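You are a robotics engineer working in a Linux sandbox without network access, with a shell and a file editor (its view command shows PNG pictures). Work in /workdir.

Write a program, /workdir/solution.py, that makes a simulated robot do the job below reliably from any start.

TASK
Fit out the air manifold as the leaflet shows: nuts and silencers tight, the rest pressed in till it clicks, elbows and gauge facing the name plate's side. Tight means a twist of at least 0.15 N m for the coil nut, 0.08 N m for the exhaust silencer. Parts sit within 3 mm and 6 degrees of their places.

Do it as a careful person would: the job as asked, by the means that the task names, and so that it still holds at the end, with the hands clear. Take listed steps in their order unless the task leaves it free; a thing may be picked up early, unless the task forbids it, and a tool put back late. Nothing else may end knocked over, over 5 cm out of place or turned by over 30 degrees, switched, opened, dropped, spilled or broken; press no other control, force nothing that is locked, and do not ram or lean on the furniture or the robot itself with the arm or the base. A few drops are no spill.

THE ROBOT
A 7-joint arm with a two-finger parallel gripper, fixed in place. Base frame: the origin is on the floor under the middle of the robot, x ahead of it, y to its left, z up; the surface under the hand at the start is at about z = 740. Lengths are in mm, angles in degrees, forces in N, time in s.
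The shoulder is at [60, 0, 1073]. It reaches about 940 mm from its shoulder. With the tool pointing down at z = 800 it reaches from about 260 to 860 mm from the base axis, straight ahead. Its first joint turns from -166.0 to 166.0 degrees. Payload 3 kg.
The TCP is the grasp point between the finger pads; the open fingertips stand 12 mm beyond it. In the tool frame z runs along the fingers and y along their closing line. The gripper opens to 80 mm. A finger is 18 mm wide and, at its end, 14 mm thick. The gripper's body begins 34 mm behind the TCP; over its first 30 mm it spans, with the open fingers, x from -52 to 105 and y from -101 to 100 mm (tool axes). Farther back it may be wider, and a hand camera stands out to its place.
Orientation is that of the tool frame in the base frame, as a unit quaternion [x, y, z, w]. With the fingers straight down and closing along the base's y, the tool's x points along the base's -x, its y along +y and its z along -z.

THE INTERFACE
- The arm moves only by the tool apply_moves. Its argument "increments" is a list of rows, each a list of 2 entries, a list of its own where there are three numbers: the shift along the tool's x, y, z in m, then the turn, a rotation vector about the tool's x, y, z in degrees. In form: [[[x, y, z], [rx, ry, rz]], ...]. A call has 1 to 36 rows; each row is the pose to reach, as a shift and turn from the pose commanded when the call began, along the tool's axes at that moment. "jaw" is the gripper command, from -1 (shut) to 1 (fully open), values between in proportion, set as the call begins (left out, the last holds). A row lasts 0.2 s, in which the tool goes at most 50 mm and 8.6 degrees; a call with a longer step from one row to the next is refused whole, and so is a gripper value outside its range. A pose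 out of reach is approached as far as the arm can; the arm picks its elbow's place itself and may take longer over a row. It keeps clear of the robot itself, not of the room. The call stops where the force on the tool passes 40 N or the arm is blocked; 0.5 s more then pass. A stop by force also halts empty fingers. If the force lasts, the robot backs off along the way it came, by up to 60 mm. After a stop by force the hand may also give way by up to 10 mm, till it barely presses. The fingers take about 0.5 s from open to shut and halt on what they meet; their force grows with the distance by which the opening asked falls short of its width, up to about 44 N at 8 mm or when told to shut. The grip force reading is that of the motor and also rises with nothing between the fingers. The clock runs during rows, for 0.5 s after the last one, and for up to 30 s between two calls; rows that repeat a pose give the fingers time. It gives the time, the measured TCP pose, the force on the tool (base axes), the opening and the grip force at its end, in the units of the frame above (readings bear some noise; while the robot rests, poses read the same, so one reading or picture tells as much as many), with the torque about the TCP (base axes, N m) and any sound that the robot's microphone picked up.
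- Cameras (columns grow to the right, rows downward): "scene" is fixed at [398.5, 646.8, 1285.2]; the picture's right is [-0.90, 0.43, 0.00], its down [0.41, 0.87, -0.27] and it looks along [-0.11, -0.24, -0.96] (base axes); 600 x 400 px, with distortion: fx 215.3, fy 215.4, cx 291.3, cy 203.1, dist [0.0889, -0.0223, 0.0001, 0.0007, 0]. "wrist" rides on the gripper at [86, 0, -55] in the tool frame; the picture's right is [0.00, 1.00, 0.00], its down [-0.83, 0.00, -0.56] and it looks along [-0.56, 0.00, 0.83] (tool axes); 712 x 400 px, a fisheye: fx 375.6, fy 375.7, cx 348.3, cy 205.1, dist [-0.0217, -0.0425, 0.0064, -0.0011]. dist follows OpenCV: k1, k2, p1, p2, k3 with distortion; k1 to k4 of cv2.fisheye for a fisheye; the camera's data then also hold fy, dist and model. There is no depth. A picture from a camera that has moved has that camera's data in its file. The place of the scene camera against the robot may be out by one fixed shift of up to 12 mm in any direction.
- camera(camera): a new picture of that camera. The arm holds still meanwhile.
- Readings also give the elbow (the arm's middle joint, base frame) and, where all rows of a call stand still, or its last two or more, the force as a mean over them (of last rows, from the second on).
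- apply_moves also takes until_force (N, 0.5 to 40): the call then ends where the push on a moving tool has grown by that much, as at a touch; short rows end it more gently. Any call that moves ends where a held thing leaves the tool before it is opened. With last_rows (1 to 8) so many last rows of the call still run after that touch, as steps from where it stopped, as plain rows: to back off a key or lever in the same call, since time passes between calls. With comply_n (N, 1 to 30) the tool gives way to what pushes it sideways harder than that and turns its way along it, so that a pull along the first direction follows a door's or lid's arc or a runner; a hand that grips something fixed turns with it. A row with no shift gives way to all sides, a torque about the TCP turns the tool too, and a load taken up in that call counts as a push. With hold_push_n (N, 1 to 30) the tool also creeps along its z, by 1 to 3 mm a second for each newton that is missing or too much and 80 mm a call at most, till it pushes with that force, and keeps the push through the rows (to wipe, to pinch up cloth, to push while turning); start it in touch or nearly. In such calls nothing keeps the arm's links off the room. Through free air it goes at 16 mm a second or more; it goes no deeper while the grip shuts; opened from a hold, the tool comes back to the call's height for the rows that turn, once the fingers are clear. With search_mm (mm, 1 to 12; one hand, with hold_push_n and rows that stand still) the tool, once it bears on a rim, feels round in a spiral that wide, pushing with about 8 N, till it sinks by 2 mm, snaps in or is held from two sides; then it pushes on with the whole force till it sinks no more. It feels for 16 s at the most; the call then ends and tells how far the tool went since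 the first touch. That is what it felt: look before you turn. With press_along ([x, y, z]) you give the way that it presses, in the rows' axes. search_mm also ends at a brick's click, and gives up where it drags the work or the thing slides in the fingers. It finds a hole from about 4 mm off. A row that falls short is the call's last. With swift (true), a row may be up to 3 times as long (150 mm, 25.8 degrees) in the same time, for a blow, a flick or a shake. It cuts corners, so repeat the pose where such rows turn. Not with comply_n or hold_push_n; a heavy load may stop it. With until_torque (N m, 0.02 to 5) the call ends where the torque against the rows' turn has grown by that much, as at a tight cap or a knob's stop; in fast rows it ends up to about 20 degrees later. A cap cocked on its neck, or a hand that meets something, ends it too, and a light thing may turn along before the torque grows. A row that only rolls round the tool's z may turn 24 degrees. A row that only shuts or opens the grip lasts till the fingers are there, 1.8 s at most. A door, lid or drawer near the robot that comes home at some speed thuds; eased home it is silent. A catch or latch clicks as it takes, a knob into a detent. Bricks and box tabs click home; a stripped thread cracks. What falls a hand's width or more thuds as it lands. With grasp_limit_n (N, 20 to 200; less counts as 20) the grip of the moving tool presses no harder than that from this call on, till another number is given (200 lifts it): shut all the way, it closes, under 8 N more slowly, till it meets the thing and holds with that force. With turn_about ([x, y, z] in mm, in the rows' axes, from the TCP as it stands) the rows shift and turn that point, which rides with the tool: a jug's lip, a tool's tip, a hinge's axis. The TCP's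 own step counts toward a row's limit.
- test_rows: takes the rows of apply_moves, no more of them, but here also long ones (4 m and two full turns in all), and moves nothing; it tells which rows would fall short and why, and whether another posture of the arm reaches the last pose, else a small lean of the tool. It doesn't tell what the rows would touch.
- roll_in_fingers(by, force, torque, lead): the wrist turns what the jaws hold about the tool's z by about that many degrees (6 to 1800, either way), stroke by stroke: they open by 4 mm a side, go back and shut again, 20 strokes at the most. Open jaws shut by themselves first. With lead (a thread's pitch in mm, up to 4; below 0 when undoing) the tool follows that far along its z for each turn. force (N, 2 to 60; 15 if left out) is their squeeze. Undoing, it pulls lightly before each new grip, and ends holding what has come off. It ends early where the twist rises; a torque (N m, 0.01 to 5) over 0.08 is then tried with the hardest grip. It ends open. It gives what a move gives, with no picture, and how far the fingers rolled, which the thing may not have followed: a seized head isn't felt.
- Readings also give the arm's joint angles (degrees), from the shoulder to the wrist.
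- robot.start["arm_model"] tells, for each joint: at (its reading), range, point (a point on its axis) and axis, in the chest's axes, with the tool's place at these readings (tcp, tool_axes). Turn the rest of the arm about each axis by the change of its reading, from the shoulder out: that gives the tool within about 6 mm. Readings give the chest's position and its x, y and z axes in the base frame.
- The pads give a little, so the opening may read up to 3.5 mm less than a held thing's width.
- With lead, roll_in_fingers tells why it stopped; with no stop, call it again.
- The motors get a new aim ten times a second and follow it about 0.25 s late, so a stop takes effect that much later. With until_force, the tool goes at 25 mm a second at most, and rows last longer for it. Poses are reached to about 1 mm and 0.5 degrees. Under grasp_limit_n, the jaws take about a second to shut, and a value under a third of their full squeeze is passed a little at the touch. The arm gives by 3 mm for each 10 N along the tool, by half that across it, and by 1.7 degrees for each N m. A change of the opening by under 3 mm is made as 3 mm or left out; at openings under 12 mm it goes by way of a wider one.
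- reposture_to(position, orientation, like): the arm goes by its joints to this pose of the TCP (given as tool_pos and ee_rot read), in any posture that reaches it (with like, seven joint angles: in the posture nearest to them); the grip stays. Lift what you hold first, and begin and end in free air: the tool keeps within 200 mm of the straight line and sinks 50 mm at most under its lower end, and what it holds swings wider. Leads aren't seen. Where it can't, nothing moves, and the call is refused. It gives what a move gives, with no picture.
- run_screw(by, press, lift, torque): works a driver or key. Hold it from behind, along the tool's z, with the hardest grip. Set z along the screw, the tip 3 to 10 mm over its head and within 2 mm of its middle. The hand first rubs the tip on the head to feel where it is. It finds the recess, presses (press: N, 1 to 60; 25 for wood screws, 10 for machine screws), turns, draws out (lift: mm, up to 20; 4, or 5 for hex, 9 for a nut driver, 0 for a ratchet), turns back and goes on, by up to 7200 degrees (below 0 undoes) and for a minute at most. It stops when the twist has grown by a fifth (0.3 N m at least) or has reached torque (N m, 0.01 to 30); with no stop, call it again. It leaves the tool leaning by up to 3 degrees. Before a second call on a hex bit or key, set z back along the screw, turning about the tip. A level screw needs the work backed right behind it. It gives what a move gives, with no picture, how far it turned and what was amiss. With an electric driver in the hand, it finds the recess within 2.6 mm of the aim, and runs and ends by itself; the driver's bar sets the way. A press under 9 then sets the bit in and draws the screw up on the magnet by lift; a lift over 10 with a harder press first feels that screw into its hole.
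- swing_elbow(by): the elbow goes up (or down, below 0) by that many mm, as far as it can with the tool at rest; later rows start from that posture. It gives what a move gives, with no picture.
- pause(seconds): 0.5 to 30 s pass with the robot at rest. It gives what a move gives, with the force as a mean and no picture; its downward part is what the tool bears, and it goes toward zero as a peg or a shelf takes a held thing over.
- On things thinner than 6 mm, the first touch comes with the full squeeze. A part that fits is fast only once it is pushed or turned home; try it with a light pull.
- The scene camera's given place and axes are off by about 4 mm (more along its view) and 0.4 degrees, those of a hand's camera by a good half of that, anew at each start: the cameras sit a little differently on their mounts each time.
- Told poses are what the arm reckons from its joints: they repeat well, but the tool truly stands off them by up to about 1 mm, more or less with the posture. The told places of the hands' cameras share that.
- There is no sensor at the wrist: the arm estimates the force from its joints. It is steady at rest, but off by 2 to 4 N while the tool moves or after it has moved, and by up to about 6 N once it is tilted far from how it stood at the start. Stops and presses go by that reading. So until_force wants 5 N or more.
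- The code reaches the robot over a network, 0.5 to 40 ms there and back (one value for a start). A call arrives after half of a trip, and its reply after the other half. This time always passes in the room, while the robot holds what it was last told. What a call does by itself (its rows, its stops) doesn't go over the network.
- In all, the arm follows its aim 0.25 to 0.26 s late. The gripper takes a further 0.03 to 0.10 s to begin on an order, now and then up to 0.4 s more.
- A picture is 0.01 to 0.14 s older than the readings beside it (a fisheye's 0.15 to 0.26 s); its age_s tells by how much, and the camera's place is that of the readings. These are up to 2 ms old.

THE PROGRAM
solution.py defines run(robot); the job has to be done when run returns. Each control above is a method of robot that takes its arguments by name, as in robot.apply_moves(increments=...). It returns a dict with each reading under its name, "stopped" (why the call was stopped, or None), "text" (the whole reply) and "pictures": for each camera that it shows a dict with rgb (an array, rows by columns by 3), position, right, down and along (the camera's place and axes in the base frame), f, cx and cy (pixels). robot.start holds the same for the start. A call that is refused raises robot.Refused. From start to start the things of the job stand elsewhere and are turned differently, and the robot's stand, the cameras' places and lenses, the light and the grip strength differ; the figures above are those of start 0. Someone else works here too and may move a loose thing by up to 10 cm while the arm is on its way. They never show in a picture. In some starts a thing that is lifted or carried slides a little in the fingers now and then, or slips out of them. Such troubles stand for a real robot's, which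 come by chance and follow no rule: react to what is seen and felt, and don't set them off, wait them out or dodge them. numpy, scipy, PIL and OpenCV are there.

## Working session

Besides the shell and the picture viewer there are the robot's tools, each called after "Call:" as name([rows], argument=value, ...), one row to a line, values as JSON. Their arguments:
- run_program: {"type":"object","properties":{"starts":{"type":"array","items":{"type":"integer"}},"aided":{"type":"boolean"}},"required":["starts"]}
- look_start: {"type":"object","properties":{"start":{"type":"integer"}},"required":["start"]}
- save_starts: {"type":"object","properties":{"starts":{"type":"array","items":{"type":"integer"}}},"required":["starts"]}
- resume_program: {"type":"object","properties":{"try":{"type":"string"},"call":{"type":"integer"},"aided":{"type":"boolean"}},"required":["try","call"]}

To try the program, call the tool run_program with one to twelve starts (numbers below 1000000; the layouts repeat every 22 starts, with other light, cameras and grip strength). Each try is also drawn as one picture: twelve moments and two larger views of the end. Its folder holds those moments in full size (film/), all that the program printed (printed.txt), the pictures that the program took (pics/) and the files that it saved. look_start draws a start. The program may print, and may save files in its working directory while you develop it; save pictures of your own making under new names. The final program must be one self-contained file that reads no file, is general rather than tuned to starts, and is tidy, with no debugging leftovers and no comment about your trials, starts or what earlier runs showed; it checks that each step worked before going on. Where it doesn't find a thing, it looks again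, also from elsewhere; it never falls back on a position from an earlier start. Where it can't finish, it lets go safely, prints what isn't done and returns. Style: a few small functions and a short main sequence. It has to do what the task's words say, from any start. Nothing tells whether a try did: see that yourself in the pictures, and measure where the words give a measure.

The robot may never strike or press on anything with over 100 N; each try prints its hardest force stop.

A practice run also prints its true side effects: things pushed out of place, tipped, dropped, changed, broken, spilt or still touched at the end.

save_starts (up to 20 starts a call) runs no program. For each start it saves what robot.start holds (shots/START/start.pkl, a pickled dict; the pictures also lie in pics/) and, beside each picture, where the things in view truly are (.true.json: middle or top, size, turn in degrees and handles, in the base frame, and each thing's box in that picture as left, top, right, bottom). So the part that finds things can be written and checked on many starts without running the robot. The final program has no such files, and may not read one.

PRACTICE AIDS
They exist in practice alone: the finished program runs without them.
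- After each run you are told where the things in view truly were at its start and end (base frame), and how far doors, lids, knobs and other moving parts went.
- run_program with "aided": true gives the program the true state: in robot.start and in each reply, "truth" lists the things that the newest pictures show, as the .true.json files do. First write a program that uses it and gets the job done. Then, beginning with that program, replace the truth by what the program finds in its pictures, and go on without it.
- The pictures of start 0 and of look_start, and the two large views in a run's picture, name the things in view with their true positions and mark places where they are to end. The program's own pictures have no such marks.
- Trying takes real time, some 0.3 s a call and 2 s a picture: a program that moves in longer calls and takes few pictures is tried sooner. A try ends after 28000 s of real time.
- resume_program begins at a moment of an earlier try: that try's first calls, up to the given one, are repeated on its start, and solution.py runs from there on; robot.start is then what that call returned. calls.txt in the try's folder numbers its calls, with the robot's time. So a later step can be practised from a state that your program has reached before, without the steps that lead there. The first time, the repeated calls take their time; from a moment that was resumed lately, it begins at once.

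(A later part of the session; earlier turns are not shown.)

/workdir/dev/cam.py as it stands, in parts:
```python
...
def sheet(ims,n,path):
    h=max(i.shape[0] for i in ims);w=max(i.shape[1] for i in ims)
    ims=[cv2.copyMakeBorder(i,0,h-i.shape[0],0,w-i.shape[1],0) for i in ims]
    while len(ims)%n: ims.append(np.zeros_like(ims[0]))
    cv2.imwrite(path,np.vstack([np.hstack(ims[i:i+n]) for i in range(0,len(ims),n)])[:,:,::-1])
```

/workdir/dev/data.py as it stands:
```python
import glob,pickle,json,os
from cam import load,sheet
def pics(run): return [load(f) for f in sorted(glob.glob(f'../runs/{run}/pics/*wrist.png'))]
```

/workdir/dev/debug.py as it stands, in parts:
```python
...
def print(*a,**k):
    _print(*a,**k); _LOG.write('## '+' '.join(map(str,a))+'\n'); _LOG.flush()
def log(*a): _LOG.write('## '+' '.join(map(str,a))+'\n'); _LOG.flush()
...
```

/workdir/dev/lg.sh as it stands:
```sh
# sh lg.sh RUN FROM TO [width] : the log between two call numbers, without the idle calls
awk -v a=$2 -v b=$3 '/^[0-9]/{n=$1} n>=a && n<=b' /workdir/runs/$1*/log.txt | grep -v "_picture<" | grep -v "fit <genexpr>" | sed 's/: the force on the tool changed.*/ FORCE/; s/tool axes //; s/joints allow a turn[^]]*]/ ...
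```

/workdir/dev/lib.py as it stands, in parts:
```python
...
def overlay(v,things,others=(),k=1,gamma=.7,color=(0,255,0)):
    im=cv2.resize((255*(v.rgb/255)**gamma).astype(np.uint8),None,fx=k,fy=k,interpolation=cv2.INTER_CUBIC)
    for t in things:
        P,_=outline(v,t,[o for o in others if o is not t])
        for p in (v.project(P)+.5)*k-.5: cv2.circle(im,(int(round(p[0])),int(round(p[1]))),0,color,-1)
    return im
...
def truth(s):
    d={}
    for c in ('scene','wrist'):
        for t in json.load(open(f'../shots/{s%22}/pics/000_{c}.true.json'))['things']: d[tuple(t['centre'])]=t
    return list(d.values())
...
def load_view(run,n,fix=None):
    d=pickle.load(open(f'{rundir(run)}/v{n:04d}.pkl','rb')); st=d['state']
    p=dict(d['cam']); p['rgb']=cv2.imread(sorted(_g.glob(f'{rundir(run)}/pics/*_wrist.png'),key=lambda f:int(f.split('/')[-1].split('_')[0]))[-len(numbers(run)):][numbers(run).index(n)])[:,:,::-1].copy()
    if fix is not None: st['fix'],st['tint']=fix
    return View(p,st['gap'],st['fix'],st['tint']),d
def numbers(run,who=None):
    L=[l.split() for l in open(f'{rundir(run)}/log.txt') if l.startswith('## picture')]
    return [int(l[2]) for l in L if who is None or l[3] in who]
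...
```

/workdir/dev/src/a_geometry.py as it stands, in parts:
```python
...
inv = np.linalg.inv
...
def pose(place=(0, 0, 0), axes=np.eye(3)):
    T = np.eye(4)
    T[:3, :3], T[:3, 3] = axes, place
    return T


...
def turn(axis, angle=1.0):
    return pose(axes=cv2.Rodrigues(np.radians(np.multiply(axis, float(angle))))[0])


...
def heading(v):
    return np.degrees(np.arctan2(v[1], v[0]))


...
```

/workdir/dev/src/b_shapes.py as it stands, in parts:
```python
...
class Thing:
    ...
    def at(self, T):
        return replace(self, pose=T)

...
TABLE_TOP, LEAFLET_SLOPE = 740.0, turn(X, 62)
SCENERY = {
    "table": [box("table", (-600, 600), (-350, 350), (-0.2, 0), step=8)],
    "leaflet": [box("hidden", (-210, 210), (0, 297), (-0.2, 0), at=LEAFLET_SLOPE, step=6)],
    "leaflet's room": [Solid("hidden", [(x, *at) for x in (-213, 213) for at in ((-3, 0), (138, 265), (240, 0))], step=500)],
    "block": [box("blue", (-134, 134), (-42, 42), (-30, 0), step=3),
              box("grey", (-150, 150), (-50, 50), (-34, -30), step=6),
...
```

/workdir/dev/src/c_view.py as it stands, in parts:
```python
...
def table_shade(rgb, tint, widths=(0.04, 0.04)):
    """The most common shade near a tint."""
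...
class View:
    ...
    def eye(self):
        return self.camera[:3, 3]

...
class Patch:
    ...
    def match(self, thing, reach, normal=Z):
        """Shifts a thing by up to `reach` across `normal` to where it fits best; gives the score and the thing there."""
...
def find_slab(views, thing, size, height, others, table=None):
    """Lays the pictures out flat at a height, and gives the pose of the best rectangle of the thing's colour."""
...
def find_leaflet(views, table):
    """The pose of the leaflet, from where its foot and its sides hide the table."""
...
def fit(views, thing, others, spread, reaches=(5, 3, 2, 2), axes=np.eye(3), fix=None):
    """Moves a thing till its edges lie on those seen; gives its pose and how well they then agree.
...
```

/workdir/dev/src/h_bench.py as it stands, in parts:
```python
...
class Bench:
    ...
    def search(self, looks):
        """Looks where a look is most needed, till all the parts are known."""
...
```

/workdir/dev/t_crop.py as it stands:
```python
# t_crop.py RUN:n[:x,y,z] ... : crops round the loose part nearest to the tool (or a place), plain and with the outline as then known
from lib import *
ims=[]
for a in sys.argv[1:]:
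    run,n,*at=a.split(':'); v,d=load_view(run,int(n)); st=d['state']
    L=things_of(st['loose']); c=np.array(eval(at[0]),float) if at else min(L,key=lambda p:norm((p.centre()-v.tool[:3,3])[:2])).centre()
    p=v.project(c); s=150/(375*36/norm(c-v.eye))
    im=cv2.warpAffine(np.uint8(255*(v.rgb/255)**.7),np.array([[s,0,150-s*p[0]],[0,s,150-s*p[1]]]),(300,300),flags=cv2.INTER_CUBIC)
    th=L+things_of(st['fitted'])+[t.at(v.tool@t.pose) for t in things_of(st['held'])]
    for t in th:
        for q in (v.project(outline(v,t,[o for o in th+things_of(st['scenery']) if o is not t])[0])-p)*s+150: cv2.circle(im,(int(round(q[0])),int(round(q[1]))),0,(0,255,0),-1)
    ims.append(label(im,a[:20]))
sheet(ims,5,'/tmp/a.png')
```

View /tmp/b.png

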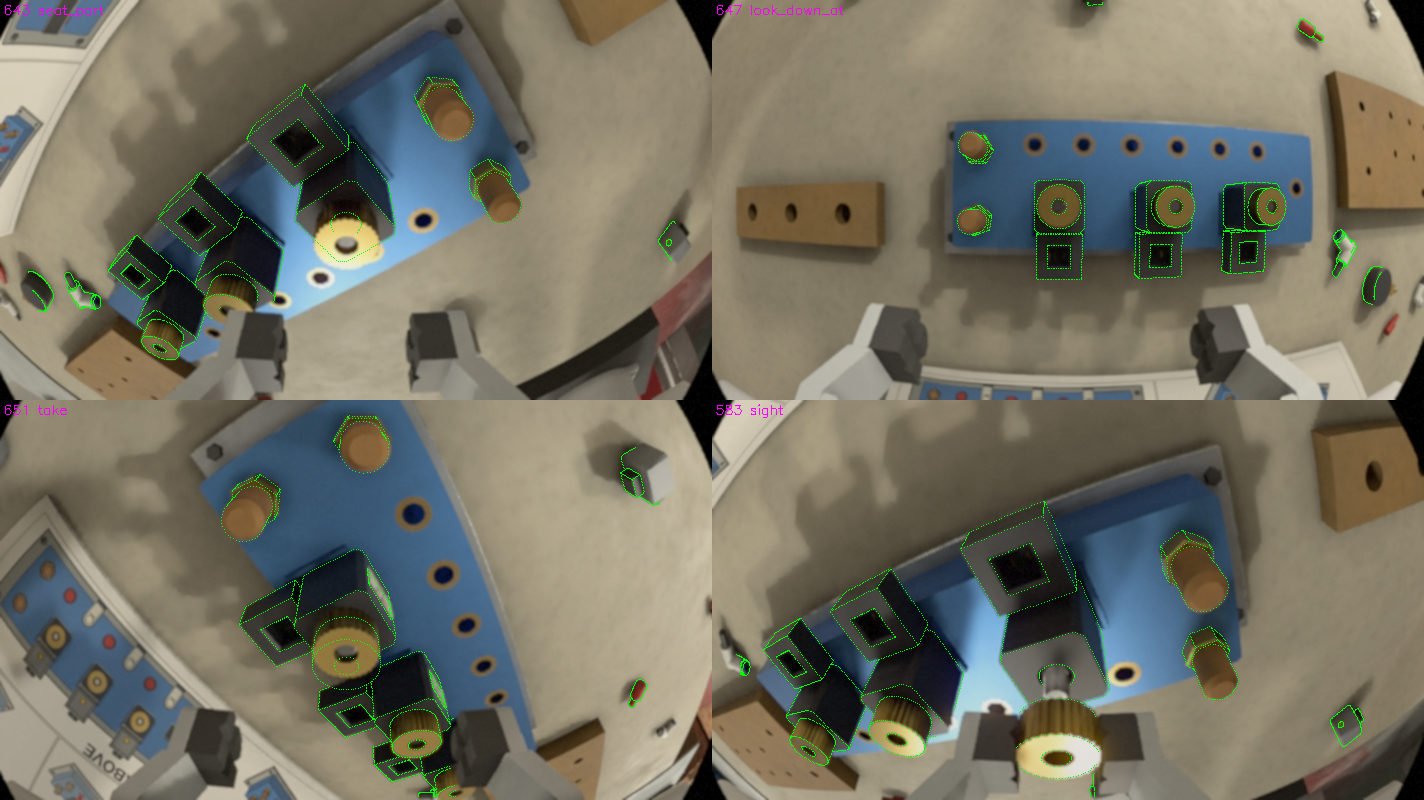

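```bash
cd /workdir && for s in 88; do grep "^## MOVE\|Trying\|Looking\|^## survey\|make_out\|found\|picture" runs/022_start$s/log.txt | awk '/picture/{p=$3; next} {print p": "$0}' | sed 's/array//g; s/## *//' | cut -c1-150 | awk '/MOVE nut/{f=1} f' | head -120; done
```

```text
331: MOVE nut [743.8  30.2 746.1] -> block [484.  342.8 806.5] w 22.6 lean 0 0 cost 6.5 cpu 73
336: make_out nut [743.8  30.2 740.1] -> ('same', ([ 0.6,  0.1,  0. ,  0. , -0. ,  3.2]))
404: MOVE nut [615.9 179.3 746.1] -> block [436.6 386.2 806.6] w 22.6 lean 0 0 cost 6.5 cpu 75
409: make_out nut [615.9 179.3 740. ] -> ('same', ([-0.3, -0.1,  0. ,  0. , -0. , -1.7]))
481: MOVE nut [739.  363.3 746. ] -> block [531.3 299.9 806.4] w 22.6 lean 0 0 cost 7.0 cpu 77
487: make_out nut [739.  363.3 740. ] -> ('same', ([ 0.3, -0.1, -0. ,  0. , -0. , -1.7]))
487: Trying again: the nut was not gripped as meant.
496: make_out nut [739.4 363.2 740. ] -> None
496: found nut [678.8 411.7 746. ] [0. 0. 1.]
496: MOVE nut [678.8 411.7 746. ] -> block [531.3 299.9 806.4] w 22.6 lean 0 0 cost 7.6 cpu 81
502: make_out nut [678.8 411.7 740. ] -> ('same', ([ 0.5, -0.3, -0. ,  0. ,  0. ,  1. ]))
570: MOVE plug [532.7  18.  753.1] -> plug rack [752.6 216.7 756. ] w 31 lean 30 -60 cost 12.7 cpu 83
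577: make_out plug [532.7  18.  740.1] -> ('same', ([ 1.5, -0.2,  0. ,  0. ,  0. ,  1.8]))
586: MOVE plug [756.1 216.  766.4] -> block [504.6 365.7 788.5] w 26 lean 0 0 cost 1.3 cpu 85
595: make_out plug [756.1 216.  756.9] -> ('same', ([-0.8,  0.1,  0.1, -0.2,  0.4, -0.4]))
615: MOVE plug [884.5 271.9 752.9] -> plug rack [708.8 259.8 756.9] w 31 lean -50 40 cost 15.1 cpu 88
621: make_out plug [884.5 271.9 740. ] -> ('same', ([-0.1, -0.3,  0. , -0. ,  0. ,  0.6]))
630: MOVE plug [712.3 260.8 766.1] -> block [456.8 408.1 788.4] w 26 lean 0 0 cost 1.5 cpu 90
639: make_out plug [712.3 260.8 756.6] -> ('plug', ([714.5, 261.4, 769.6]), ([-1., -0., -0.]))
639: Trying again: the plug does not lie as it did.
639: MOVE plug [714.5 261.4 769.6] -> plug rack [796.2 171.8 756.4] w 31 lean 30 -60 cost 11.9 cpu 92
643: make_out plug [714.5 261.4 756.6] -> ('same', ([ 0.9,  0.3,  0. , -0. , -0. ,  0.6]))
659: MOVE plug [792.3 165.6 766.1] -> block [456.8 408.1 788.4] w 26 lean 0 0 cost 1.6 cpu 93
669: make_out plug [792.3 165.6 756.6] -> ('plug', ([792.8, 170.1, 769.6]), ([ 1.,  0., -0.]))
669: Trying again: the plug does not lie as it did.
669: MOVE plug [792.8 170.1 769.6] -> plug rack [795.7 165.4 756.5] w 31 lean 30 -60 cost 12.2 cpu 95
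673: make_out plug [792.8 170.1 756.6] -> ('same', ([-0.2, -0.7,  0. ,  0. ,  0. , -0.1]))
688: MOVE plug [798.7 164.3 766.3] -> block [456.8 408.1 788.4] w 26 lean 0 0 cost 1.7 cpu 96
698: make_out plug [798.7 164.3 756.8] -> ('same', ([ 0.3,  0.3,  0.5, -0.2, -1.2, -0.4]))
714: MOVE plug [569.3 431.1 753. ] -> table [587.  100.  753.1] w 34 lean 10 10 cost 11.1 cpu 99
719: make_out plug [569.3 431.1 740. ] -> ('same', ([-0.7,  0.4,  0. ,  0. ,  0. ,  0.4]))
732: make_out plug [579.6  93.5 740.1] -> ('plug', ([580.2,  93.9, 753.1]), ([ 1.,  0., -0.]))
732: MOVE plug [580.2  93.9 753.1] -> plug rack [712.1 257.1 756.9] w 31 lean 30 -60 cost 12.2 cpu 105
737: make_out plug [580.2  93.9 740.1] -> ('same', ([-0.2, -0.5,  0. , -0. ,  0. ,  0.6]))
745: MOVE plug [715.5 257.  766.5] -> block [551.6 322.6 788.3] w 26 lean 0 0 cost 1.7 cpu 106
754: make_out plug [715.5 257.  756.9] -> ('same', ([-0.7,  0.5,  0.2, -0.2,  0.5, -0.5]))
775: MOVE elbow [217.6 394.6 747.1] -> rack [291.6 589.  760.2] w 30 lean -50 40 cost 13.0 cpu 114
779: make_out elbow [217.6 394.6 740.1] -> ('same', ([ 0.2,  0. , -0. ,  0. , -0. ,  0.3]))
788: MOVE elbow [293.5 581.7 765.7] -> block [397.4 366.2 774.7] w 14 lean 0 0 cost 1.3 cpu 115
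797: make_out elbow [293.5 581.7 760.7] -> ('same', ([ 0.6, -0.1, -0.5,  0.3,  0. , -0.7]))
813: MOVE elbow [289.5 440.5 747.1] -> rack [261.7 559.7 760.7] w 30 lean 20 -70 cost 12.8 cpu 118
819: make_out elbow [289.5 440.5 740.1] -> ('same', ([-0.2, -0.1, -0. , -0. , -0. , -0.7]))
828: MOVE elbow [260.7 567.2 765.3] -> block [444.9 323.3 774.3] w 14 lean 0 0 cost 1.6 cpu 119
840: make_out elbow [260.7 567.2 760.3] -> None
840: found elbow [252.2 562.6 779.4] [-0.  0. -1.]
840: Trying again: the elbow does not lie as it did.
840: MOVE elbow [252.2 562.6 779.4] -> table [ 63.8 526.8 759.1] w 30 lean -60 30 cost 17.2 cpu 127
847: make_out elbow [299.2 811.7 740. ] -> ('same', ([ 1.5, -1.5, -0. , -0. , -0. , -0.1]))
847: make_out elbow [252.2 562.6 760.3] -> ('same', ([-0.4,  0.8,  0. ,  0. , -0. , -5.1]))
861: make_out elbow [ 55.4 531.3 740.1] -> ('elbow', ([ 41.1, 524.4, 747.1]), ([ 1., -0., -0.]))
861: MOVE elbow [ 41.1 524.4 747.1] -> rack [262.8 559.5 760.3] w 30 lean 25 -65 cost 11.1 cpu 136
865: make_out elbow [ 41.1 524.4 740.1] -> None
865: Trying again: the elbow does not lie as it did.
869: found elbow [ 40.8 524.5 747.1] [1. 0. 0.]
872: MOVE elbow [ 41.  524.5 747.1] -> rack [221.5 659.8 760.5] w 30 lean 30 -60 cost 11.4 cpu 144
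876: make_out elbow [ 41.  524.5 740.1] -> None
876: Trying again: the elbow does not lie as it did.
881: found elbow [ 40.8 524.3 747.1] [ 1. -0. -0.]
881: MOVE elbow [ 40.8 524.3 747.1] -> rack [191.9 630.1 760.5] w 30 lean 25 -65 cost 11.7 cpu 150
886: make_out elbow [ 40.8 524.3 740.1] -> None
886: Trying again: the elbow does not lie as it did.
890: found elbow [ 40.6 524.1 747.1] [1. 0. 0.]
894: MOVE elbow [ 41.1 524.5 747.1] -> rack [262.8 559.5 760.3] w 30 lean 30 -60 cost 11.3 cpu 160
898: make_out elbow [ 41.1 524.5 740.1] -> None
898: Trying again: the elbow does not lie as it did.
903: found elbow [ 40.5 524.3 747.1] [ 1.  0. -0.]
903: MOVE elbow [ 40.5 524.3 747.1] -> rack [292.4 589.3 760.3] w 30 lean -50 40 cost 11.9 cpu 166
907: make_out elbow [ 40.5 524.3 740.1] -> ('same', ([ 0.8,  0.2, -0. , -0. , -0. ,  0.4]))
916: Trying again: the rack is not where it was.
929: make_out elbow [ 55.8 531.1 740.1] -> ('elbow', ([ 56.3, 521.9, 759.1]), ([-0., -0.,  1.]))
929: MOVE elbow [ 56.3 521.9 759.1] -> block [444.9 323.3 774.3] w 14 lean 0 0 cost 4.2 cpu 170
934: make_out elbow [ 56.3 521.9 740.1] -> None
934: found elbow [ 55.8 526.8 755.1] [ 0. -1.  0.]
934: Trying again: the elbow does not lie as it did.
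934: MOVE elbow [ 55.8 526.8 755.1] -> rack [184.3 627.  760. ] w 14 lean 20 -70 cost 7.1 cpu 176
938: make_out elbow [ 55.8 526.8 740.1] -> ('same', ([ 0.8,  0.7,  0. , -0. ,  0. ,  1.7]))
947: Trying again: the elbow does not sit in the fingers as meant.
958: make_out elbow [ 55.4 530.6 740.1] -> ('elbow', ([ 52.2, 546.8, 759.1]), ([0., 0., 1.]))
958: MOVE elbow [ 52.2 546.8 759.1] -> block [444.9 323.3 774.3] w 14 lean 0 0 cost 4.9 cpu 179
962: make_out elbow [ 52.2 546.8 740.1] -> ('elbow', ([ 46.1, 554.9, 747.1]), ([ 1.,  0., -0.]))
962: Trying again: the elbow does not lie as it did.
962: MOVE elbow [ 46.1 554.9 747.1] -> rack [341.9 557.4 760. ] w 30 lean -50 40 cost 12.4 cpu 182
967: make_out elbow [ 46.1 554.9 740.1] -> ('same', ([ 0.2,  0.3,  0. , -0. , -0. ,  0.5]))
976: MOVE elbow [346.1 550.4 765.5] -> block [444.9 323.3 774.3] w 14 lean 0 0 cost 3.2 cpu 184
984: make_out elbow [346.1 550.4 760.5] -> ('same', ([ 0.7, -0.1,  0.3,  0.9,  0.3, -0.6]))
1005: MOVE elbow [300.1 809.9 747. ] -> table [ 47.4 536.2 747.1] w 30 lean -40 -40 cost 13.3 cpu 192
1011: make_out elbow [300.1 809.9 740. ] -> ('same', ([ 0. ,  0.5,  0. ,  0. , -0. ,  0. ]))
1024: make_out elbow [ 55.6 531.7 740.1] -> ('elbow', ([ 55.7, 531.8, 747.1]), ([ 1., -0., -0.]))
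1024: MOVE elbow [ 55.7 531.8 747.1] -> rack [219.6 591.3 760.9] w 30 lean 25 -65 cost 11.9 cpu 198
1030: make_out elbow [ 55.7 531.8 740.1] -> ('same', ([ 0.6, -0.1,  0. ,  0. ,  0. , -0.2]))
1038: MOVE elbow [217.5 598.5 765.5] -> block [492.5 280.3 774.4] w 14 lean 0 0 cost 2.1 cpu 200
1049: make_out elbow [217.5 598.5 760.5] -> ('same', ([ 0. , -0.1, -0.2,  0.5,  0.5, -0.4]))
1065: MOVE cap [160.7 485.3 747.1] -> rack [184.5 626.5 760.6] w 14 lean -50 40 cost 9.5 cpu 213
1072: make_out cap [160.7 485.3 740.1] -> ('same', ([ 0.1, -0.4, -0. , -0. , -0. , -0.1]))
1080: MOVE cap [184.4 626.7 761.3] -> block [421.6 345.2 774.6] w 14 lean 0 0 cost 8.4 cpu 215
1088: make_out cap [184.4 626.7 760.4] -> ('same', ([-0.1,  0.8, -0.7,  0.7,  1.1,  0.8]))
1104: MOVE cap [124.8 445.4 747.1] -> rack [219.5 591.  760.2] w 14 lean 25 -65 cost 7.8 cpu 223
1110: make_out cap [124.8 445.4 740.1] -> ('same', ([ 0.5, -0.9, -0. ,  0. ,  0. , -0.3]))
1125: MOVE cap [219.2 590.5 761.3] -> block [468.7 302.1 774.1] w 14 lean 0 0 cost 8.5 cpu 225
1135: make_out cap [219.2 590.5 760.4] -> ('same', ([ 0.1,  1.2, -0.5,  0.9,  0.4, -0.2]))
1156: MOVE cap [339.3 721.3 747. ] -> rack [219.2 590.5 760.3] w 14 lean 20 -70 cost 9.3 cpu 232
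1160: make_out cap [339.3 721.3 740. ] -> ('same', ([ 0.7,  0.7, -0. , -0. ,  0. ,  0.4]))
1168: MOVE cap [219.2 590.7 761.6] -> block [516.4 258.9 774.3] w 14 lean 0 0 cost 7.8 cpu 233
1178: make_out cap [219.2 590.7 760.6] -> ('same', ([-0.2,  0.9, -0.8,  1.2,  0.2, -1.2]))
1194: MOVE gauge [102.1 647.9 750.1] -> rack [184.2 626.3 760.7] w 40.5 lean 25 -65 cost 8.8 cpu 236
1201: make_out gauge [102.1 647.9 740.1] -> ('same', ([-0.4, -0.2,  0. , -0. ,  0. , -0.2]))
1209: MOVE gauge [184.4 626.5 780.1] -> block [388.4 411.5 774.8] w 20 lean 0 0 cost 0.3 cpu 238
1218: make_out gauge [184.4 626.5 760.5] -> ('same', ([-0.3,  0.2,  1.1, -1.1,  1.3, -0.3]))
```

```bash
cd /workdir/dev && python t_crop.py 022_start88:639 022_start88:643 022_start88:669 022_start88:673 022_start88:698 022_start88:840 022_start88:847 022_start88:861 022_start88:865 022_start88:876 022_start88:886 022_start88:907 022_start88:929 022_start88:934 022_start88:938 022_start88:958 022_start88:962 022_start88:967 022_start88:984 022_start88:797
```

```text
(no output)
```

View /tmp/a.png

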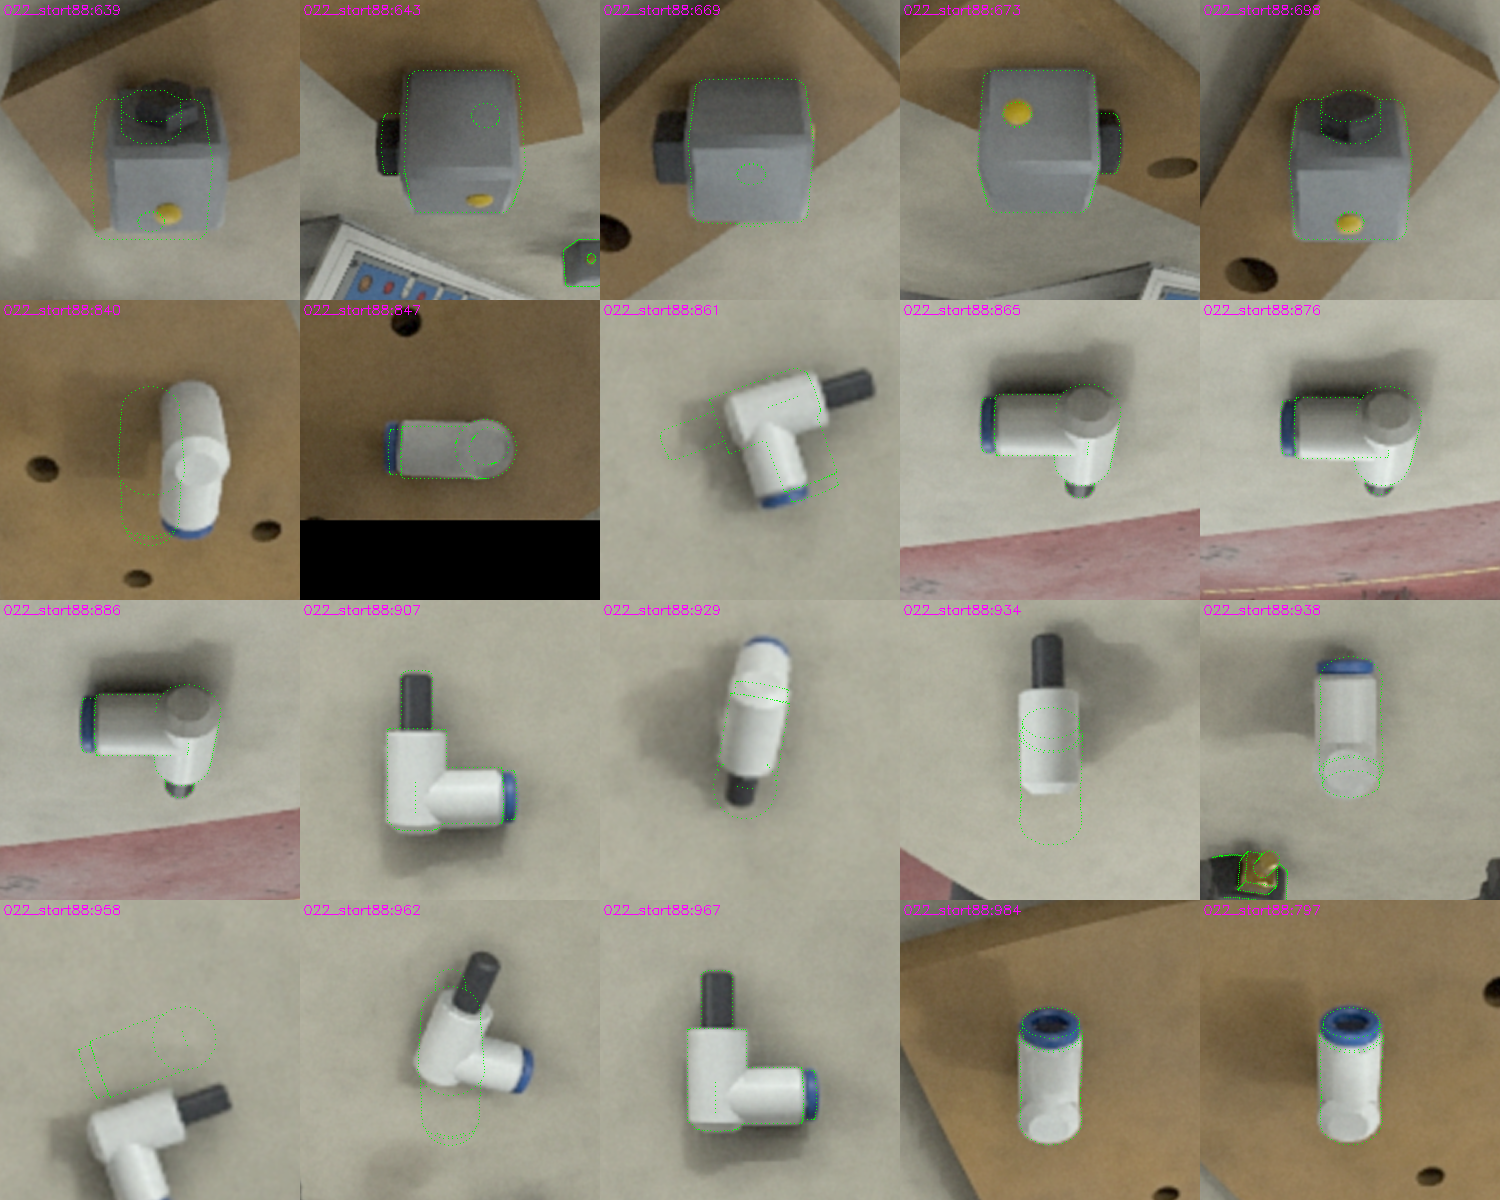

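```bash
cd /workdir/dev && sh lg.sh 022_start88 620 640 230; echo; sh lg.sh 022_start88 818 841 230;  echo; sh lg.sh 022_start88 907 925 230
```

```text
## picture 621 take
##   make_out plug [884.5 271.9 740. ] -> ('same', ([-0.1, -0.3,  0. , -0. ,  0. ,  0.6]))
622 t1762.4 move<take<take [879.8, 265.8, 801.8] F[-3.5, -0.9, -1.2] gap 41.0 q7 91 
623 t1764.8 move<take<take [879.9, 265.1, 756.9] F[-4.1, -1.6, 1.7] gap 41.0 q7 90 
624 t1765.7 move<grip<take [879.9, 265.0, 756.8] F[-4.1, -1.5, 1.6] gap 30.8 q7 90 
625 t1767.4 move<go_straight<travel [879.4, 265.7, 850.0] F[-3.7, 0.5, -0.9] gap 30.8 q7 94 
626 t1770.9 swing<travel<insert [810.6, 274.9, 832.7] F[-2.5, -1.2, 0.3] gap 30.8 q7 -13 
627 t1774.1 swing<travel<insert [712.1, 256.9, 821.9] F[-2.6, -1.6, 1.0] gap 30.8 q7 -122 
628 t1775.9 move<go_straight<travel [711.2, 256.5, 792.4] F[-3.3, -1.4, 2.5] gap 30.8 q7 -123 
## picture 630 sight
##   fit sight plug [ 1.2  1.4 -0.7] [0.2 0.1 0.2] agree 0.56
##   fit sight plug [ 1.3  1.4 -0.6] [0.2 1.2 0.2] agree 0.58
##   fit sight plug [ 0.6  1.4 -1.2] [0.1 2.3 0.1] agree 0.32
##   fit sight plug [2.1 1.4 0.3] [ 0.1  6.4 -0. ] agree 0.32
##   fit sight plug [ 1.3  1.4 -1. ] [0.3 4.3 0.1] agree 0.29
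##   fit sight plug rack [0.3 0.1 0.2] [ 0.3 -0.1  0.3] agree 0.69
631 t1777.9 move<insert<stand_in_rack [713.0, 258.7, 786.8] F[-3.9, -1.0, 0.8] gap 30.8 q7 -123 
632 t1779.5 move<insert<stand_in_rack [712.9, 258.4, 780.7] F[-2.6, -2.1, -0.4] gap 30.8 q7 -124  | stopped in row 5 FORCE
633 t1797.0 push<insert<stand_in_rack [717.6, 254.3, 773.3] F[-3.6, 2.7, 10.7] gap 30.6 q7 -124  | went: [4.5, -4.3, -0.6]
634 t1799.1 move<grip<let_go [717.3, 254.4, 773.3] F[-3.4, -0.9, 2.4] gap 35.6 q7 -124 
635 t1800.6 move<let_go<stand_in_rack [717.0, 251.2, 814.6] F[-5.4, -0.4, 0.3] gap 35.6 q7 -122 
## MOVE plug [712.3 260.8 766.1] -> block [456.8 408.1 788.4] w 26 lean 0 0 cost 1.5 cpu 90
636 t1801.6 move<grip<travel [717.1, 251.3, 814.7] F[-5.4, -0.6, 0.3] gap 65.6 q7 -122 
637 t1803.5 swing<travel<take [708.9, 259.8, 823.2] F[-2.5, 0.4, -0.4] gap 65.6 q7 -171 
## picture 639 take
##   make_out plug [712.3 260.8 756.6] -> ('plug', ([714.5, 261.4, 769.6]), ([-1., -0., -0.]))
## Trying again: the plug does not lie as it did.
## MOVE plug [714.5 261.4 769.6] -> plug rack [796.2 171.8 756.4] w 31 lean 30 -60 cost 11.9 cpu 92
640 t1807.2 move<grip<travel [708.7, 259.8, 822.9] F[-2.6, 0.5, -0.4] gap 70.6 q7 -171 

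## picture 819 take
##   make_out elbow [289.5 440.5 740.1] -> ('same', ([-0.2, -0.1, -0. , -0. , -0. , -0.7]))
820 t2090.0 move<take<take [295.5, 451.0, 801.3] F[-0.4, -1.7, -0.7] gap 40.4 q7 -176 
821 t2092.6 move<take<take [295.6, 451.0, 756.6] F[-2.7, -0.7, -1.3] gap 40.4 q7 -176 
822 t2093.5 move<grip<take [295.6, 450.9, 756.6] F[-2.7, -0.7, -1.4] gap 29.0 q7 -176 
823 t2095.2 move<go_straight<travel [295.9, 450.2, 850.7] F[-1.1, -2.4, -1.7] gap 29.0 q7 -176 
824 t2097.8 swing<travel<insert [300.6, 463.8, 832.6] F[-0.7, 1.0, -3.1] gap 29.0 q7 -102 
825 t2100.3 swing<travel<insert [250.4, 565.5, 850.3] F[-1.6, -2.1, 0.0] gap 29.0 q7 -28 
826 t2102.7 move<go_straight<travel [250.4, 565.1, 801.5] F[-2.4, 0.5, -0.1] gap 29.0 q7 -24 
## picture 828 sight
##   fit sight elbow [-0.   0.9 -0.3] [0.2 0.  0.5] agree 0.53
##   fit sight rack [-0.   0.5  1. ] [ 0.  0. -0.] agree 0.64
829 t2104.8 move<insert<stand_in_rack [251.1, 565.7, 796.0] F[-3.0, -0.5, -0.4] gap 29.0 q7 -24 
830 t2106.2 move<insert<stand_in_rack [251.7, 565.7, 790.4] F[-2.2, -0.9, -2.2] gap 29.0 q7 -24  | stopped in row 5 FORCE
831 t2121.0 push<insert<stand_in_rack [242.8, 561.2, 777.0] F[-0.9, -2.1, 5.9] gap 28.8 q7 -23  | went: [-8.7, -4.9, -0.3]
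832 t2122.3 move<grip<let_go [242.7, 561.2, 776.9] F[-2.7, 0.2, -2.2] gap 34.8 q7 -23 
833 t2123.8 move<let_go<stand_in_rack [241.3, 560.9, 819.3] F[-2.4, -0.9, -1.8] gap 34.8 q7 -26 
## MOVE elbow [260.7 567.2 765.3] -> block [444.9 323.3 774.3] w 14 lean 0 0 cost 1.6 cpu 119
834 t2124.9 move<go_straight<travel [241.3, 560.9, 850.3] F[-4.2, -1.1, -0.5] gap 34.8 q7 -29 
835 t2125.9 move<grip<travel [241.1, 561.0, 850.0] F[-4.3, -1.5, -1.5] gap 54.0 q7 -29 
836 t2127.7 swing<travel<take [243.8, 515.9, 818.1] F[-2.3, 0.6, -1.4] gap 54.0 q7 -31 
837 t2129.6 swing<travel<take [262.0, 562.3, 850.0] F[-2.3, -1.4, -1.7] gap 54.0 q7 -34 
838 t2131.1 move<go_straight<travel [262.3, 562.7, 825.5] F[-2.3, -1.6, -0.9] gap 54.0 q7 -34 
## picture 840 take
##   make_out elbow [260.7 567.2 760.3] -> None
##   found elbow [252.2 562.6 779.4] [-0.  0. -1.]
## Trying again: the elbow does not lie as it did.
## MOVE elbow [252.2 562.6 779.4] -> table [ 63.8 526.8 759.1] w 30 lean -60 30 cost 17.2 cpu 127
841 t2141.1 move<go_straight<travel [262.1, 561.8, 849.6] F[-1.5, -3.1, -1.5] gap 54.0 q7 -34 

908 t2277.7 move<take<take [53.3, 530.7, 801.6] F[-0.8, -1.2, -0.9] gap 39.6 q7 28 
909 t2280.2 move<take<take [52.7, 531.0, 756.5] F[-2.0, 0.5, -0.2] gap 39.6 q7 27 
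910 t2281.1 move<grip<take [52.7, 531.0, 756.6] F[-2.1, 0.5, -0.1] gap 29.2 q7 27 
911 t2283.1 move<go_straight<travel [52.9, 530.5, 849.9] F[-0.5, 0.1, -0.9] gap 29.2 q7 31 
912 t2286.2 swing<travel<insert [172.2, 578.7, 837.6] F[-4.0, -2.1, -0.4] gap 29.2 q7 -61 
913 t2289.0 swing<travel<insert [304.9, 587.1, 823.0] F[-2.2, -0.2, -2.2] gap 29.2 q7 -152 
914 t2290.4 move<go_straight<travel [304.9, 587.0, 802.7] F[-1.0, -2.4, 0.0] gap 29.2 q7 -153 
## picture 916 sight
##   fit sight elbow [-0.6  0.3  0.5] [-0.5  0.1  0.3] agree 0.49
##   fit sight elbow [-0.4  0.3  0.5] [-0.8  1.4  0.5] agree 0.48
##   fit sight elbow [-2.8  0.3  0. ] [-0.3  1.9  0.1] agree 0.29
##   fit sight elbow [ 0.7  0.5 -1.4] [-0.1 -2.8 -0. ] agree 0.29
##   fit sight elbow [-1.1  0.3  1.2] [ 0.1  2.5 -0. ] agree 0.22
##   fit sight rack [-2.1 -3.   0.7] [-0.3 -0.  -0.3] agree 0.17
## Trying again: the rack is not where it was.
917 t2292.7 move<go_straight<travel [305.2, 586.7, 821.6] F[-1.3, 0.4, -1.0] gap 29.2 q7 -152 
918 t2295.0 swing<travel<lay_down [65.7, 530.8, 818.6] F[-2.6, -2.0, 0.5] gap 29.2 q7 -141 
919 t2296.8 move<go_straight<travel [65.8, 530.8, 788.0] F[-1.4, -1.4, 1.3] gap 29.2 q7 -143 
920 t2298.5 move<lay_down<free_the_hand [66.1, 530.8, 773.3] F[-1.6, 0.6, 0.3] gap 29.2 q7 -144 
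921 t2299.4 move<grip<let_go [66.1, 530.8, 773.3] F[-1.5, 0.5, 0.4] gap 34.0 q7 -144 
922 t2300.9 move<let_go<lay_down [66.1, 530.8, 818.6] F[-2.4, -1.2, 1.4] gap 34.0 q7 -140 
923 t2302.0 move<grip<travel [66.2, 530.8, 818.5] F[-2.3, -1.0, 1.6] gap 80.0 q7 -140 
924 t2305.2 swing<travel<look_down_at [255.9, 628.6, 895.7] F[-2.1, -0.2, -2.9] gap 80.0 q7 -35 
## picture 926 look_down_at
```

```bash
cd /workdir/dev && cat > t_ins.py <<'E'
import sys,re,glob
for f in sys.argv[1:]:
  for d in sorted(glob.glob(f'../runs/{f}*')):
    print(d); kind=None; prev=None
    for l in open(d+'/log.txt'):
        if l.startswith('## MOVE'): kind=l.split()[2]+'>'+l.split('->')[1].split('[')[0].strip(); row=[]
        m=re.match(r'(\d+) t([\d.]+) (\S+) \[([^\]]*)\] F\[([^\]]*)\]',l)
        if m:
            n,t,who,p,F=m.groups(); p=eval(p); F=eval(F)
            if ('<insert<' in who or 'press_home' in who) and 'travel' not in who or who.startswith('move<let_go'):
                d3=[round(a-b,1) for a,b in zip(p,prev[1])]
                w=re.search(r'first touch[^\[]*(\[[^\]]*\])',l)
                row.append(f"{who[:4]}{'*' if 'stopped' in l else ''}{'!' if 'heard' in l else ''}{d3 if row else ''}{'w'+w.group(1) if w else ''}".replace(' ',''))
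                if who.startswith('move<let_go') and len(row)>1: print(' ',n,kind,' '.join(row[1:]))
            prev=(t,p)
E
python t_ins.py 022_start88 022_start89 022_start91 | cut -c1-220
```

```text
../runs/022_start88
  102 silencer>rack move[-0.1,0.1,-9.8] move[0.2,-0.4,44.7]
  157 silencer>block move*[-0.1,-0.4,-7.0] move[-0.2,-0.1,44.8]
  218 silencer>rack move[0.4,-0.5,-9.9] move[-0.1,0.3,44.8]
  273 silencer>block move*[0.3,0.2,-4.9] move[-0.2,-0.2,44.8]
  291 coil>block move*[0.0,0.3,-46.4] move[0.2,-0.3,45.6]
  309 coil>block move*[-0.5,-0.4,-45.4] move[0.7,-0.5,45.3]
  329 coil>block move*[-0.2,0.8,-46.6] move[-0.4,-0.1,44.9]
  402 nut>block move*[0.0,-0.4,-7.4] move[-0.5,-0.1,44.5]
  475 nut>block move*[0.0,-0.5,-6.5] move[-0.1,0.0,44.6]
  568 nut>block move*[-0.3,0.0,-7.3] move[-1.0,0.0,44.9]
  590 plug>plug rack move[0.0,0.2,-12.1] move[-0.4,0.2,45.3]
  609 plug>block move*[0.4,0.7,-5.1] push![-0.7,-0.3,-7.3] push[0.1,0.0,0.0] move[0.7,-0.3,37.7]
  635 plug>plug rack move*[-0.1,-0.3,-6.1] push[4.7,-4.1,-7.4]w[4.5,-4.3,-0.6] move[-0.3,-3.2,41.3]
  663 plug>plug rack move[-0.1,0.2,-11.9] move[-0.1,-0.3,44.8]
  692 plug>plug rack move[0.2,0.1,-12.0] move[0.0,0.2,46.1]
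  712 plug>block move*[0.8,0.6,-4.7] push![0.4,-0.4,-7.1] push[0.0,0.0,0.0] move[-1.4,0.2,37.2]
  749 plug>plug rack move[0.7,0.0,-12.0] move[-0.8,-0.2,45.4]
  768 plug>block move*[0.7,0.5,-4.6] push![-0.7,-0.3,-7.2] push[0.0,0.1,-0.1] move[-0.3,0.2,37.4]
  792 elbow>rack move[0.0,0.1,-19.1] move[0.1,-0.3,45.0]
  811 elbow>block move*[0.2,0.9,-17.6] push[0.1,0.1,-0.3] push![-0.3,0.1,-1.2] move[-0.3,-0.5,34.2]
  833 elbow>rack move*[0.6,0.0,-5.6] push[-8.9,-4.5,-13.4]w[-8.7,-4.9,-0.3] move[-1.4,-0.3,42.4]
  980 elbow>rack move[0.0,0.2,-19.1] move[0.4,-0.3,44.9]
  998 elbow>block move*[0.1,0.3,-18.2] push[0.3,0.4,-0.3] push![0.0,0.0,-1.2] move[0.2,-1.2,35.0]
  1042 elbow>rack move[0.8,-0.2,-18.3] move[-0.5,-0.1,44.2]
  1063 elbow>block move*[0.4,-0.3,-17.5] push[0.2,0.1,-0.3] push![-0.3,0.1,-1.0] move[-0.1,-0.3,34.6]
  1084 cap>rack move[-0.4,0.2,-18.8] move[0.0,-0.4,44.6]
  1102 cap>block move*[-0.1,0.6,-8.7] push*![-0.3,0.4,-11.9]w[-0.4,0.2,-1.4] push[0.1,0.2,-0.2] move[-0.1,-1.0,38.4]
  1129 cap>rack move[0.1,0.0,-19.1] move[-0.2,-0.2,44.9]
  1149 cap>block move*[-0.1,0.7,-8.3] push*[-0.7,0.8,-11.0]w[-0.3,0.4,-10.8] push![0.1,0.3,-1.4] move[-0.1,-0.9,37.5]
  1172 cap>rack move[0.3,0.4,-18.9] move[-0.1,-0.7,45.1]
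  1192 cap>block move*[-0.1,0.3,-8.2] push*[-0.4,0.0,-10.6]w[-0.4,-0.1,-10.4] push![-0.2,0.8,-3.9] move[0.0,-0.6,37.8]
  1213 gauge>rack move[0.2,-0.3,-19.1] move[-0.4,-0.1,44.8]
  1231 gauge>block move*[0.1,0.5,-16.5] push![0.6,-0.7,-1.4] move[-0.4,0.9,38.4]
../runs/022_start89
  100 silencer>rack move[-0.3,-0.1,-9.0] move[0.3,-0.4,45.2]
  154 silencer>block move*[0.0,0.2,-6.3] move[-0.2,0.1,44.9]
  200 silencer>rack move*[-0.5,-0.4,-4.0] push[7.0,-4.6,-6.5]w[6.7,-4.8,-6.4] move[0.0,-3.2,40.1]
  257 silencer>block move*[0.5,-1.0,-4.6] move[0.0,-0.1,45.2]
  277 coil>block move*[-0.2,-0.1,-46.3] move[0.1,0.1,45.4]
  297 coil>block move[-0.7,-0.2,-46.7] move[0.5,0.1,43.4]
  320 coil>block move[-0.4,0.1,-45.5] move[-0.3,0.0,45.6]
  394 nut>block move*[-0.2,-0.4,-7.3] move[-0.1,-0.3,45.4]
  466 nut>block move*[-0.1,-0.6,-6.8] move[-0.6,0.1,44.5]
  545 nut>block move*[-0.4,-0.2,-7.4] move[0.4,0.0,45.1]
  577 plug>plug rack move[0.4,0.1,-12.2] move[-0.6,0.7,45.2]
  597 plug>block move*[1.3,0.2,-5.7] push![-0.1,-0.3,-6.4] push[0.0,0.0,0.0] move[-0.5,0.4,34.4]
  618 plug>plug rack move[-0.1,0.2,-12.4] move[0.1,-0.4,45.2]
  638 plug>block move*[0.6,0.6,-5.4] push[-0.5,0.1,-3.6] push![0.1,-0.1,-3.6] move[-0.5,-0.1,37.1]
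  677 plug>plug rack move[-0.1,0.1,-12.1] move[-0.2,-0.1,44.8]
  699 plug>block move*[1.2,1.1,-5.8] push[-0.6,-0.3,-3.3] push[0.0,-0.1,-0.4] push![-0.3,-0.3,-3.3] push[0.0,0.0,-0.1] move[0.2,-0.3,31.2]
  720 elbow>rack move[-0.1,0.4,-19.1] move[0.3,-0.4,45.5]
  741 elbow>block move*[0.8,0.8,-8.3] push*[-1.2,-1.1,-11.7]w[-0.6,-0.6,-10.8] push[0.0,0.2,-0.4] push![-0.4,-0.2,-0.8] move[0.7,0.6,32.3]
  761 elbow>rack move*[-0.3,-0.1,-5.2] push*[0.9,-0.7,-13.5]w[0.8,-0.7,-13.4] move[-0.1,-0.3,44.4]
  781 elbow>block move*[0.0,0.1,-8.1] push*[-0.9,-0.7,-11.2]w[-0.8,-0.8,-11.2] push[0.0,0.4,-0.3] push![-0.5,-0.4,-1.1] move[0.4,0.5,32.6]
  823 elbow>rack move[0.3,0.1,-18.4] move[0.3,-0.1,44.3]
  844 elbow>block move*[0.1,0.0,-7.6] push*[-1.0,-0.3,-11.0]w[-0.9,-0.5,-11.0] push[0.2,0.1,-0.2] push![-0.2,-0.2,-1.3] move[0.3,-0.1,33.0]
  863 cap>rack move[-0.1,0.3,-18.8] move[0.0,-0.2,44.7]
  882 cap>block move*[-0.4,0.5,-18.3] push![0.7,0.3,-2.1] move[-0.6,-1.4,35.1]
  903 cap>rack move*[0.0,-0.3,-6.2] push*[0.6,-0.3,-13.3]w[0.3,-0.4,-13.4] move[0.1,0.0,45.0]
  921 cap>block move*[0.1,0.7,-18.6] push![0.1,0.4,-1.4] move[-0.5,-1.9,35.0]
  960 cap>rack move[0.0,-0.3,-19.0] move[-0.2,0.0,45.2]
  980 cap>block move*[-0.9,0.9,-7.1] push*[0.0,-0.4,-11.5]w[-0.4,-0.7,-0.5] push![0.0,0.9,-1.5] move[-0.4,-1.0,36.6]
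  1000 gauge>rack move*[0.0,-0.2,-5.4] push*[0.2,-0.5,-13.8]w[-0.1,-0.3,-13.4] move[0.1,-0.1,44.1]
  1020 gauge>block move*[0.4,-0.5,-5.8] push*[-0.4,-0.8,-10.8]w[-0.4,-0.9,-10.8] push[0.4,0.4,-0.3] push![0.0,-0.5,-1.2] move[0.2,0.7,30.9]
../runs/022_start91
  81 silencer>rack move[-0.2,-0.2,-9.9] move[0.2,-0.2,44.9]
  136 silencer>block move*[0.4,-0.3,-4.4] move[-0.3,0.2,45.1]
  158 silencer>rack move[-0.1,-0.1,-9.9] move[0.7,-0.6,44.8]
  211 silencer>block move*[-0.1,0.1,-6.5] move[0.0,-0.2,44.5]
  235 coil>block move*[-0.1,-0.3,-46.9] move[0.1,-1.0,44.8]
  258 coil>block move*[0.1,-0.2,-46.1] move[0.1,-0.3,45.4]
  282 coil>block move*[-0.2,0.2,-16.8] push*[-0.2,-0.7,-29.6]w[-0.2,-0.5,-29.4] move[0.3,-0.3,45.2]
  356 nut>block move*[-0.4,-0.9,-6.9] move[-0.1,-0.4,44.9]
  432 nut>block move*[-0.4,-0.2,-6.5] move[-0.4,-0.3,44.6]
  508 nut>block move*[-0.3,-0.3,-7.2] move[-0.1,-0.2,45.0]
  528 plug>plug rack move[0.1,0.0,-12.3] move[-0.2,-0.6,44.8]
  547 plug>block move*[-0.3,0.4,-5.6] push[-0.5,-0.6,-3.6] push![-0.2,0.1,-3.5] move[-0.1,0.4,39.5]
  567 plug>plug rack move[0.2,0.3,-12.5] move[0.1,-0.4,45.0]
  588 plug>block move*[0.4,1.0,-5.4] push[0.0,-0.6,-3.3] push[0.0,0.0,-0.2] push![-0.3,-0.2,-3.8] push[0.0,-0.1,0.0] move[-0.6,-0.1,35.9]
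  625 plug>plug rack move*[-0.2,-0.3,-5.7] push*[-0.8,0.2,-7.5]w[-0.8,0.2,-7.3] move[-0.1,0.0,44.5]
  647 plug>block move*[0.4,0.8,-5.3] push[0.2,0.0,-3.2] push[0.0,0.1,-0.4] push![-0.3,-0.2,-3.4] push[-0.1,0.0,0.0] move[-1.3,-0.8,35.5]
  666 elbow>rack move[-0.7,-0.3,-19.0] move[0.3,-0.2,44.5]
  686 elbow>block move*[0.6,-0.3,-17.5] push[0.0,0.1,-0.4] push![-0.4,-0.4,-1.1] move[-1.3,-1.1,34.1]
  709 elbow>rack move[-0.1,0.0,-19.4] move[0.7,-0.4,45.8]
  729 elbow>block move*[0.7,0.2,-6.8] push*[-0.1,-0.6,-11.0]w[-0.2,-0.5,-10.8] push[0.1,0.5,-0.4] push![-0.3,-0.2,-1.1] move[0.4,0.1,33.9]
  772 elbow>rack move[0.3,0.1,-19.0] move[-0.1,-0.5,45.0]
  793 elbow>block move*[-0.1,-0.3,-6.6] push*[-0.9,-0.9,-10.9]w[-0.7,-0.8,-11.0] push[0.5,0.8,-0.4] push![-0.1,-0.1,-0.9] move[0.3,0.3,35.7]
  815 cap>rack move[-0.2,0.2,-19.1] move[0.6,-0.6,44.6]
  834 cap>block move*[0.3,0.3,-18.5] push![-0.5,0.5,-1.9] move[0.4,-0.2,38.5]
  873 cap>rack move[0.0,0.2,-18.7] move[0.0,0.0,44.7]
  894 cap>block move*[0.1,1.4,-8.1] push*[-1.1,-0.2,-11.4]w[-0.6,-0.4,0.0] push[0.3,0.5,-0.5] push![0.2,0.3,-1.0] move[-0.2,-0.6,34.3]
  934 cap>rack move[0.0,-0.3,-19.0] move[0.0,-0.4,44.7]
  954 cap>block move*[-0.3,1.4,-19.4] push[0.1,0.1,-0.5] push![-0.1,0.8,-2.4] move[0.6,-1.3,34.2]
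  1006 gauge>rack move[0.0,-0.2,-19.0] move[0.1,-0.1,44.8]
  1026 gauge>block move*[0.5,0.0,-17.5] push[0.3,0.1,-0.4] push![-0.4,-0.7,-1.0] move[-1.3,-0.1,35.2]
```

```bash
cd /workdir/dev && cat > t_leaf.py <<'E'
from lib import *
import itertools
run=sys.argv[1]; N=numbers(run,['sweep']); ims=[]
for ns in (N[:13],N[13:]):
    if not ns: continue
    raw=[load_view(run,n,(np.eye(4),np.array([.14,.05])))[0] for n in ns]
    tint=table_shade(np.vstack([v.rgb[::4,::4] for v in raw]), (0.14, 0.05),(0.12, 0.1, 0.08, 0.06, 0.05, 0.04, 0.04, 0.04))[:2]
    views=[load_view(run,n,(np.eye(4),tint))[0] for n in ns]
    table, sheet_ = (Thing(name, SCENERY[name], np.eye(4)) for name in ("table", "leaflet"))
    table.pose = find_slab(views, table, (1200, 700), TABLE_TOP, [])
    table.pose = table.pose @ turn(Z, 180 * (table.pose[:2, 1] @ table.pose[:2, 3] < 0))
    table.pose, a = fit(views, table, [], (20, 20, 0.01, 0.01, 0.01, 2), (12, 8, 5, 3))
    L=find_leaflet(views, table)
    sheet_.pose, agreement = fit(views, sheet_.at(L), [], (10, 10, 0.01, 0.01, 0.01, 3), (8, 5, 3))
    print(np.round(tint,3).tolist(),table.pose[:3,3],heading(table.pose[:,0]),a,'leaf',(inv(table.pose)@L)[:3,3],(inv(table.pose)@sheet_.pose)[:3,3],heading(sheet_.pose[:,0]),agreement)
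    ims+=[overlay(v,[table,sheet_],[],1) for v in (views[2],views[3],views[8])]
sheet(ims,2,'/tmp/a.png')
E
python t_leaf.py 022_start90; python - <<'E'
from lib import *
from collections import Counter
c=Counter()
for s in range(22):
    for t in truth(s): c[t['name'],round(t['centre'][2])]+=1
print(sorted(c.items()))
E
```

```text
[(('blanking cap', 747), 66), (('coil nut', 746), 66), (('coil plug', 753), 66), (('elbow fitting', 747), 65), (('elbow fitting', 759), 1), (('manifold block', 777), 22), (('solenoid coil', 756), 66)]Traceback (most recent call last):
  File "/workdir/dev/t_leaf.py", line 17, in <module>
    sheet(ims,2,'/tmp/a.png')
    ~~~~~^^^^^^^^^^^^^^^^^^^^
  File "/workdir/dev/cam.py", line 42, in sheet
    h=max(i.shape[0] for i in ims);w=max(i.shape[1] for i in ims)
ValueError: max() iterable argument is empty
```

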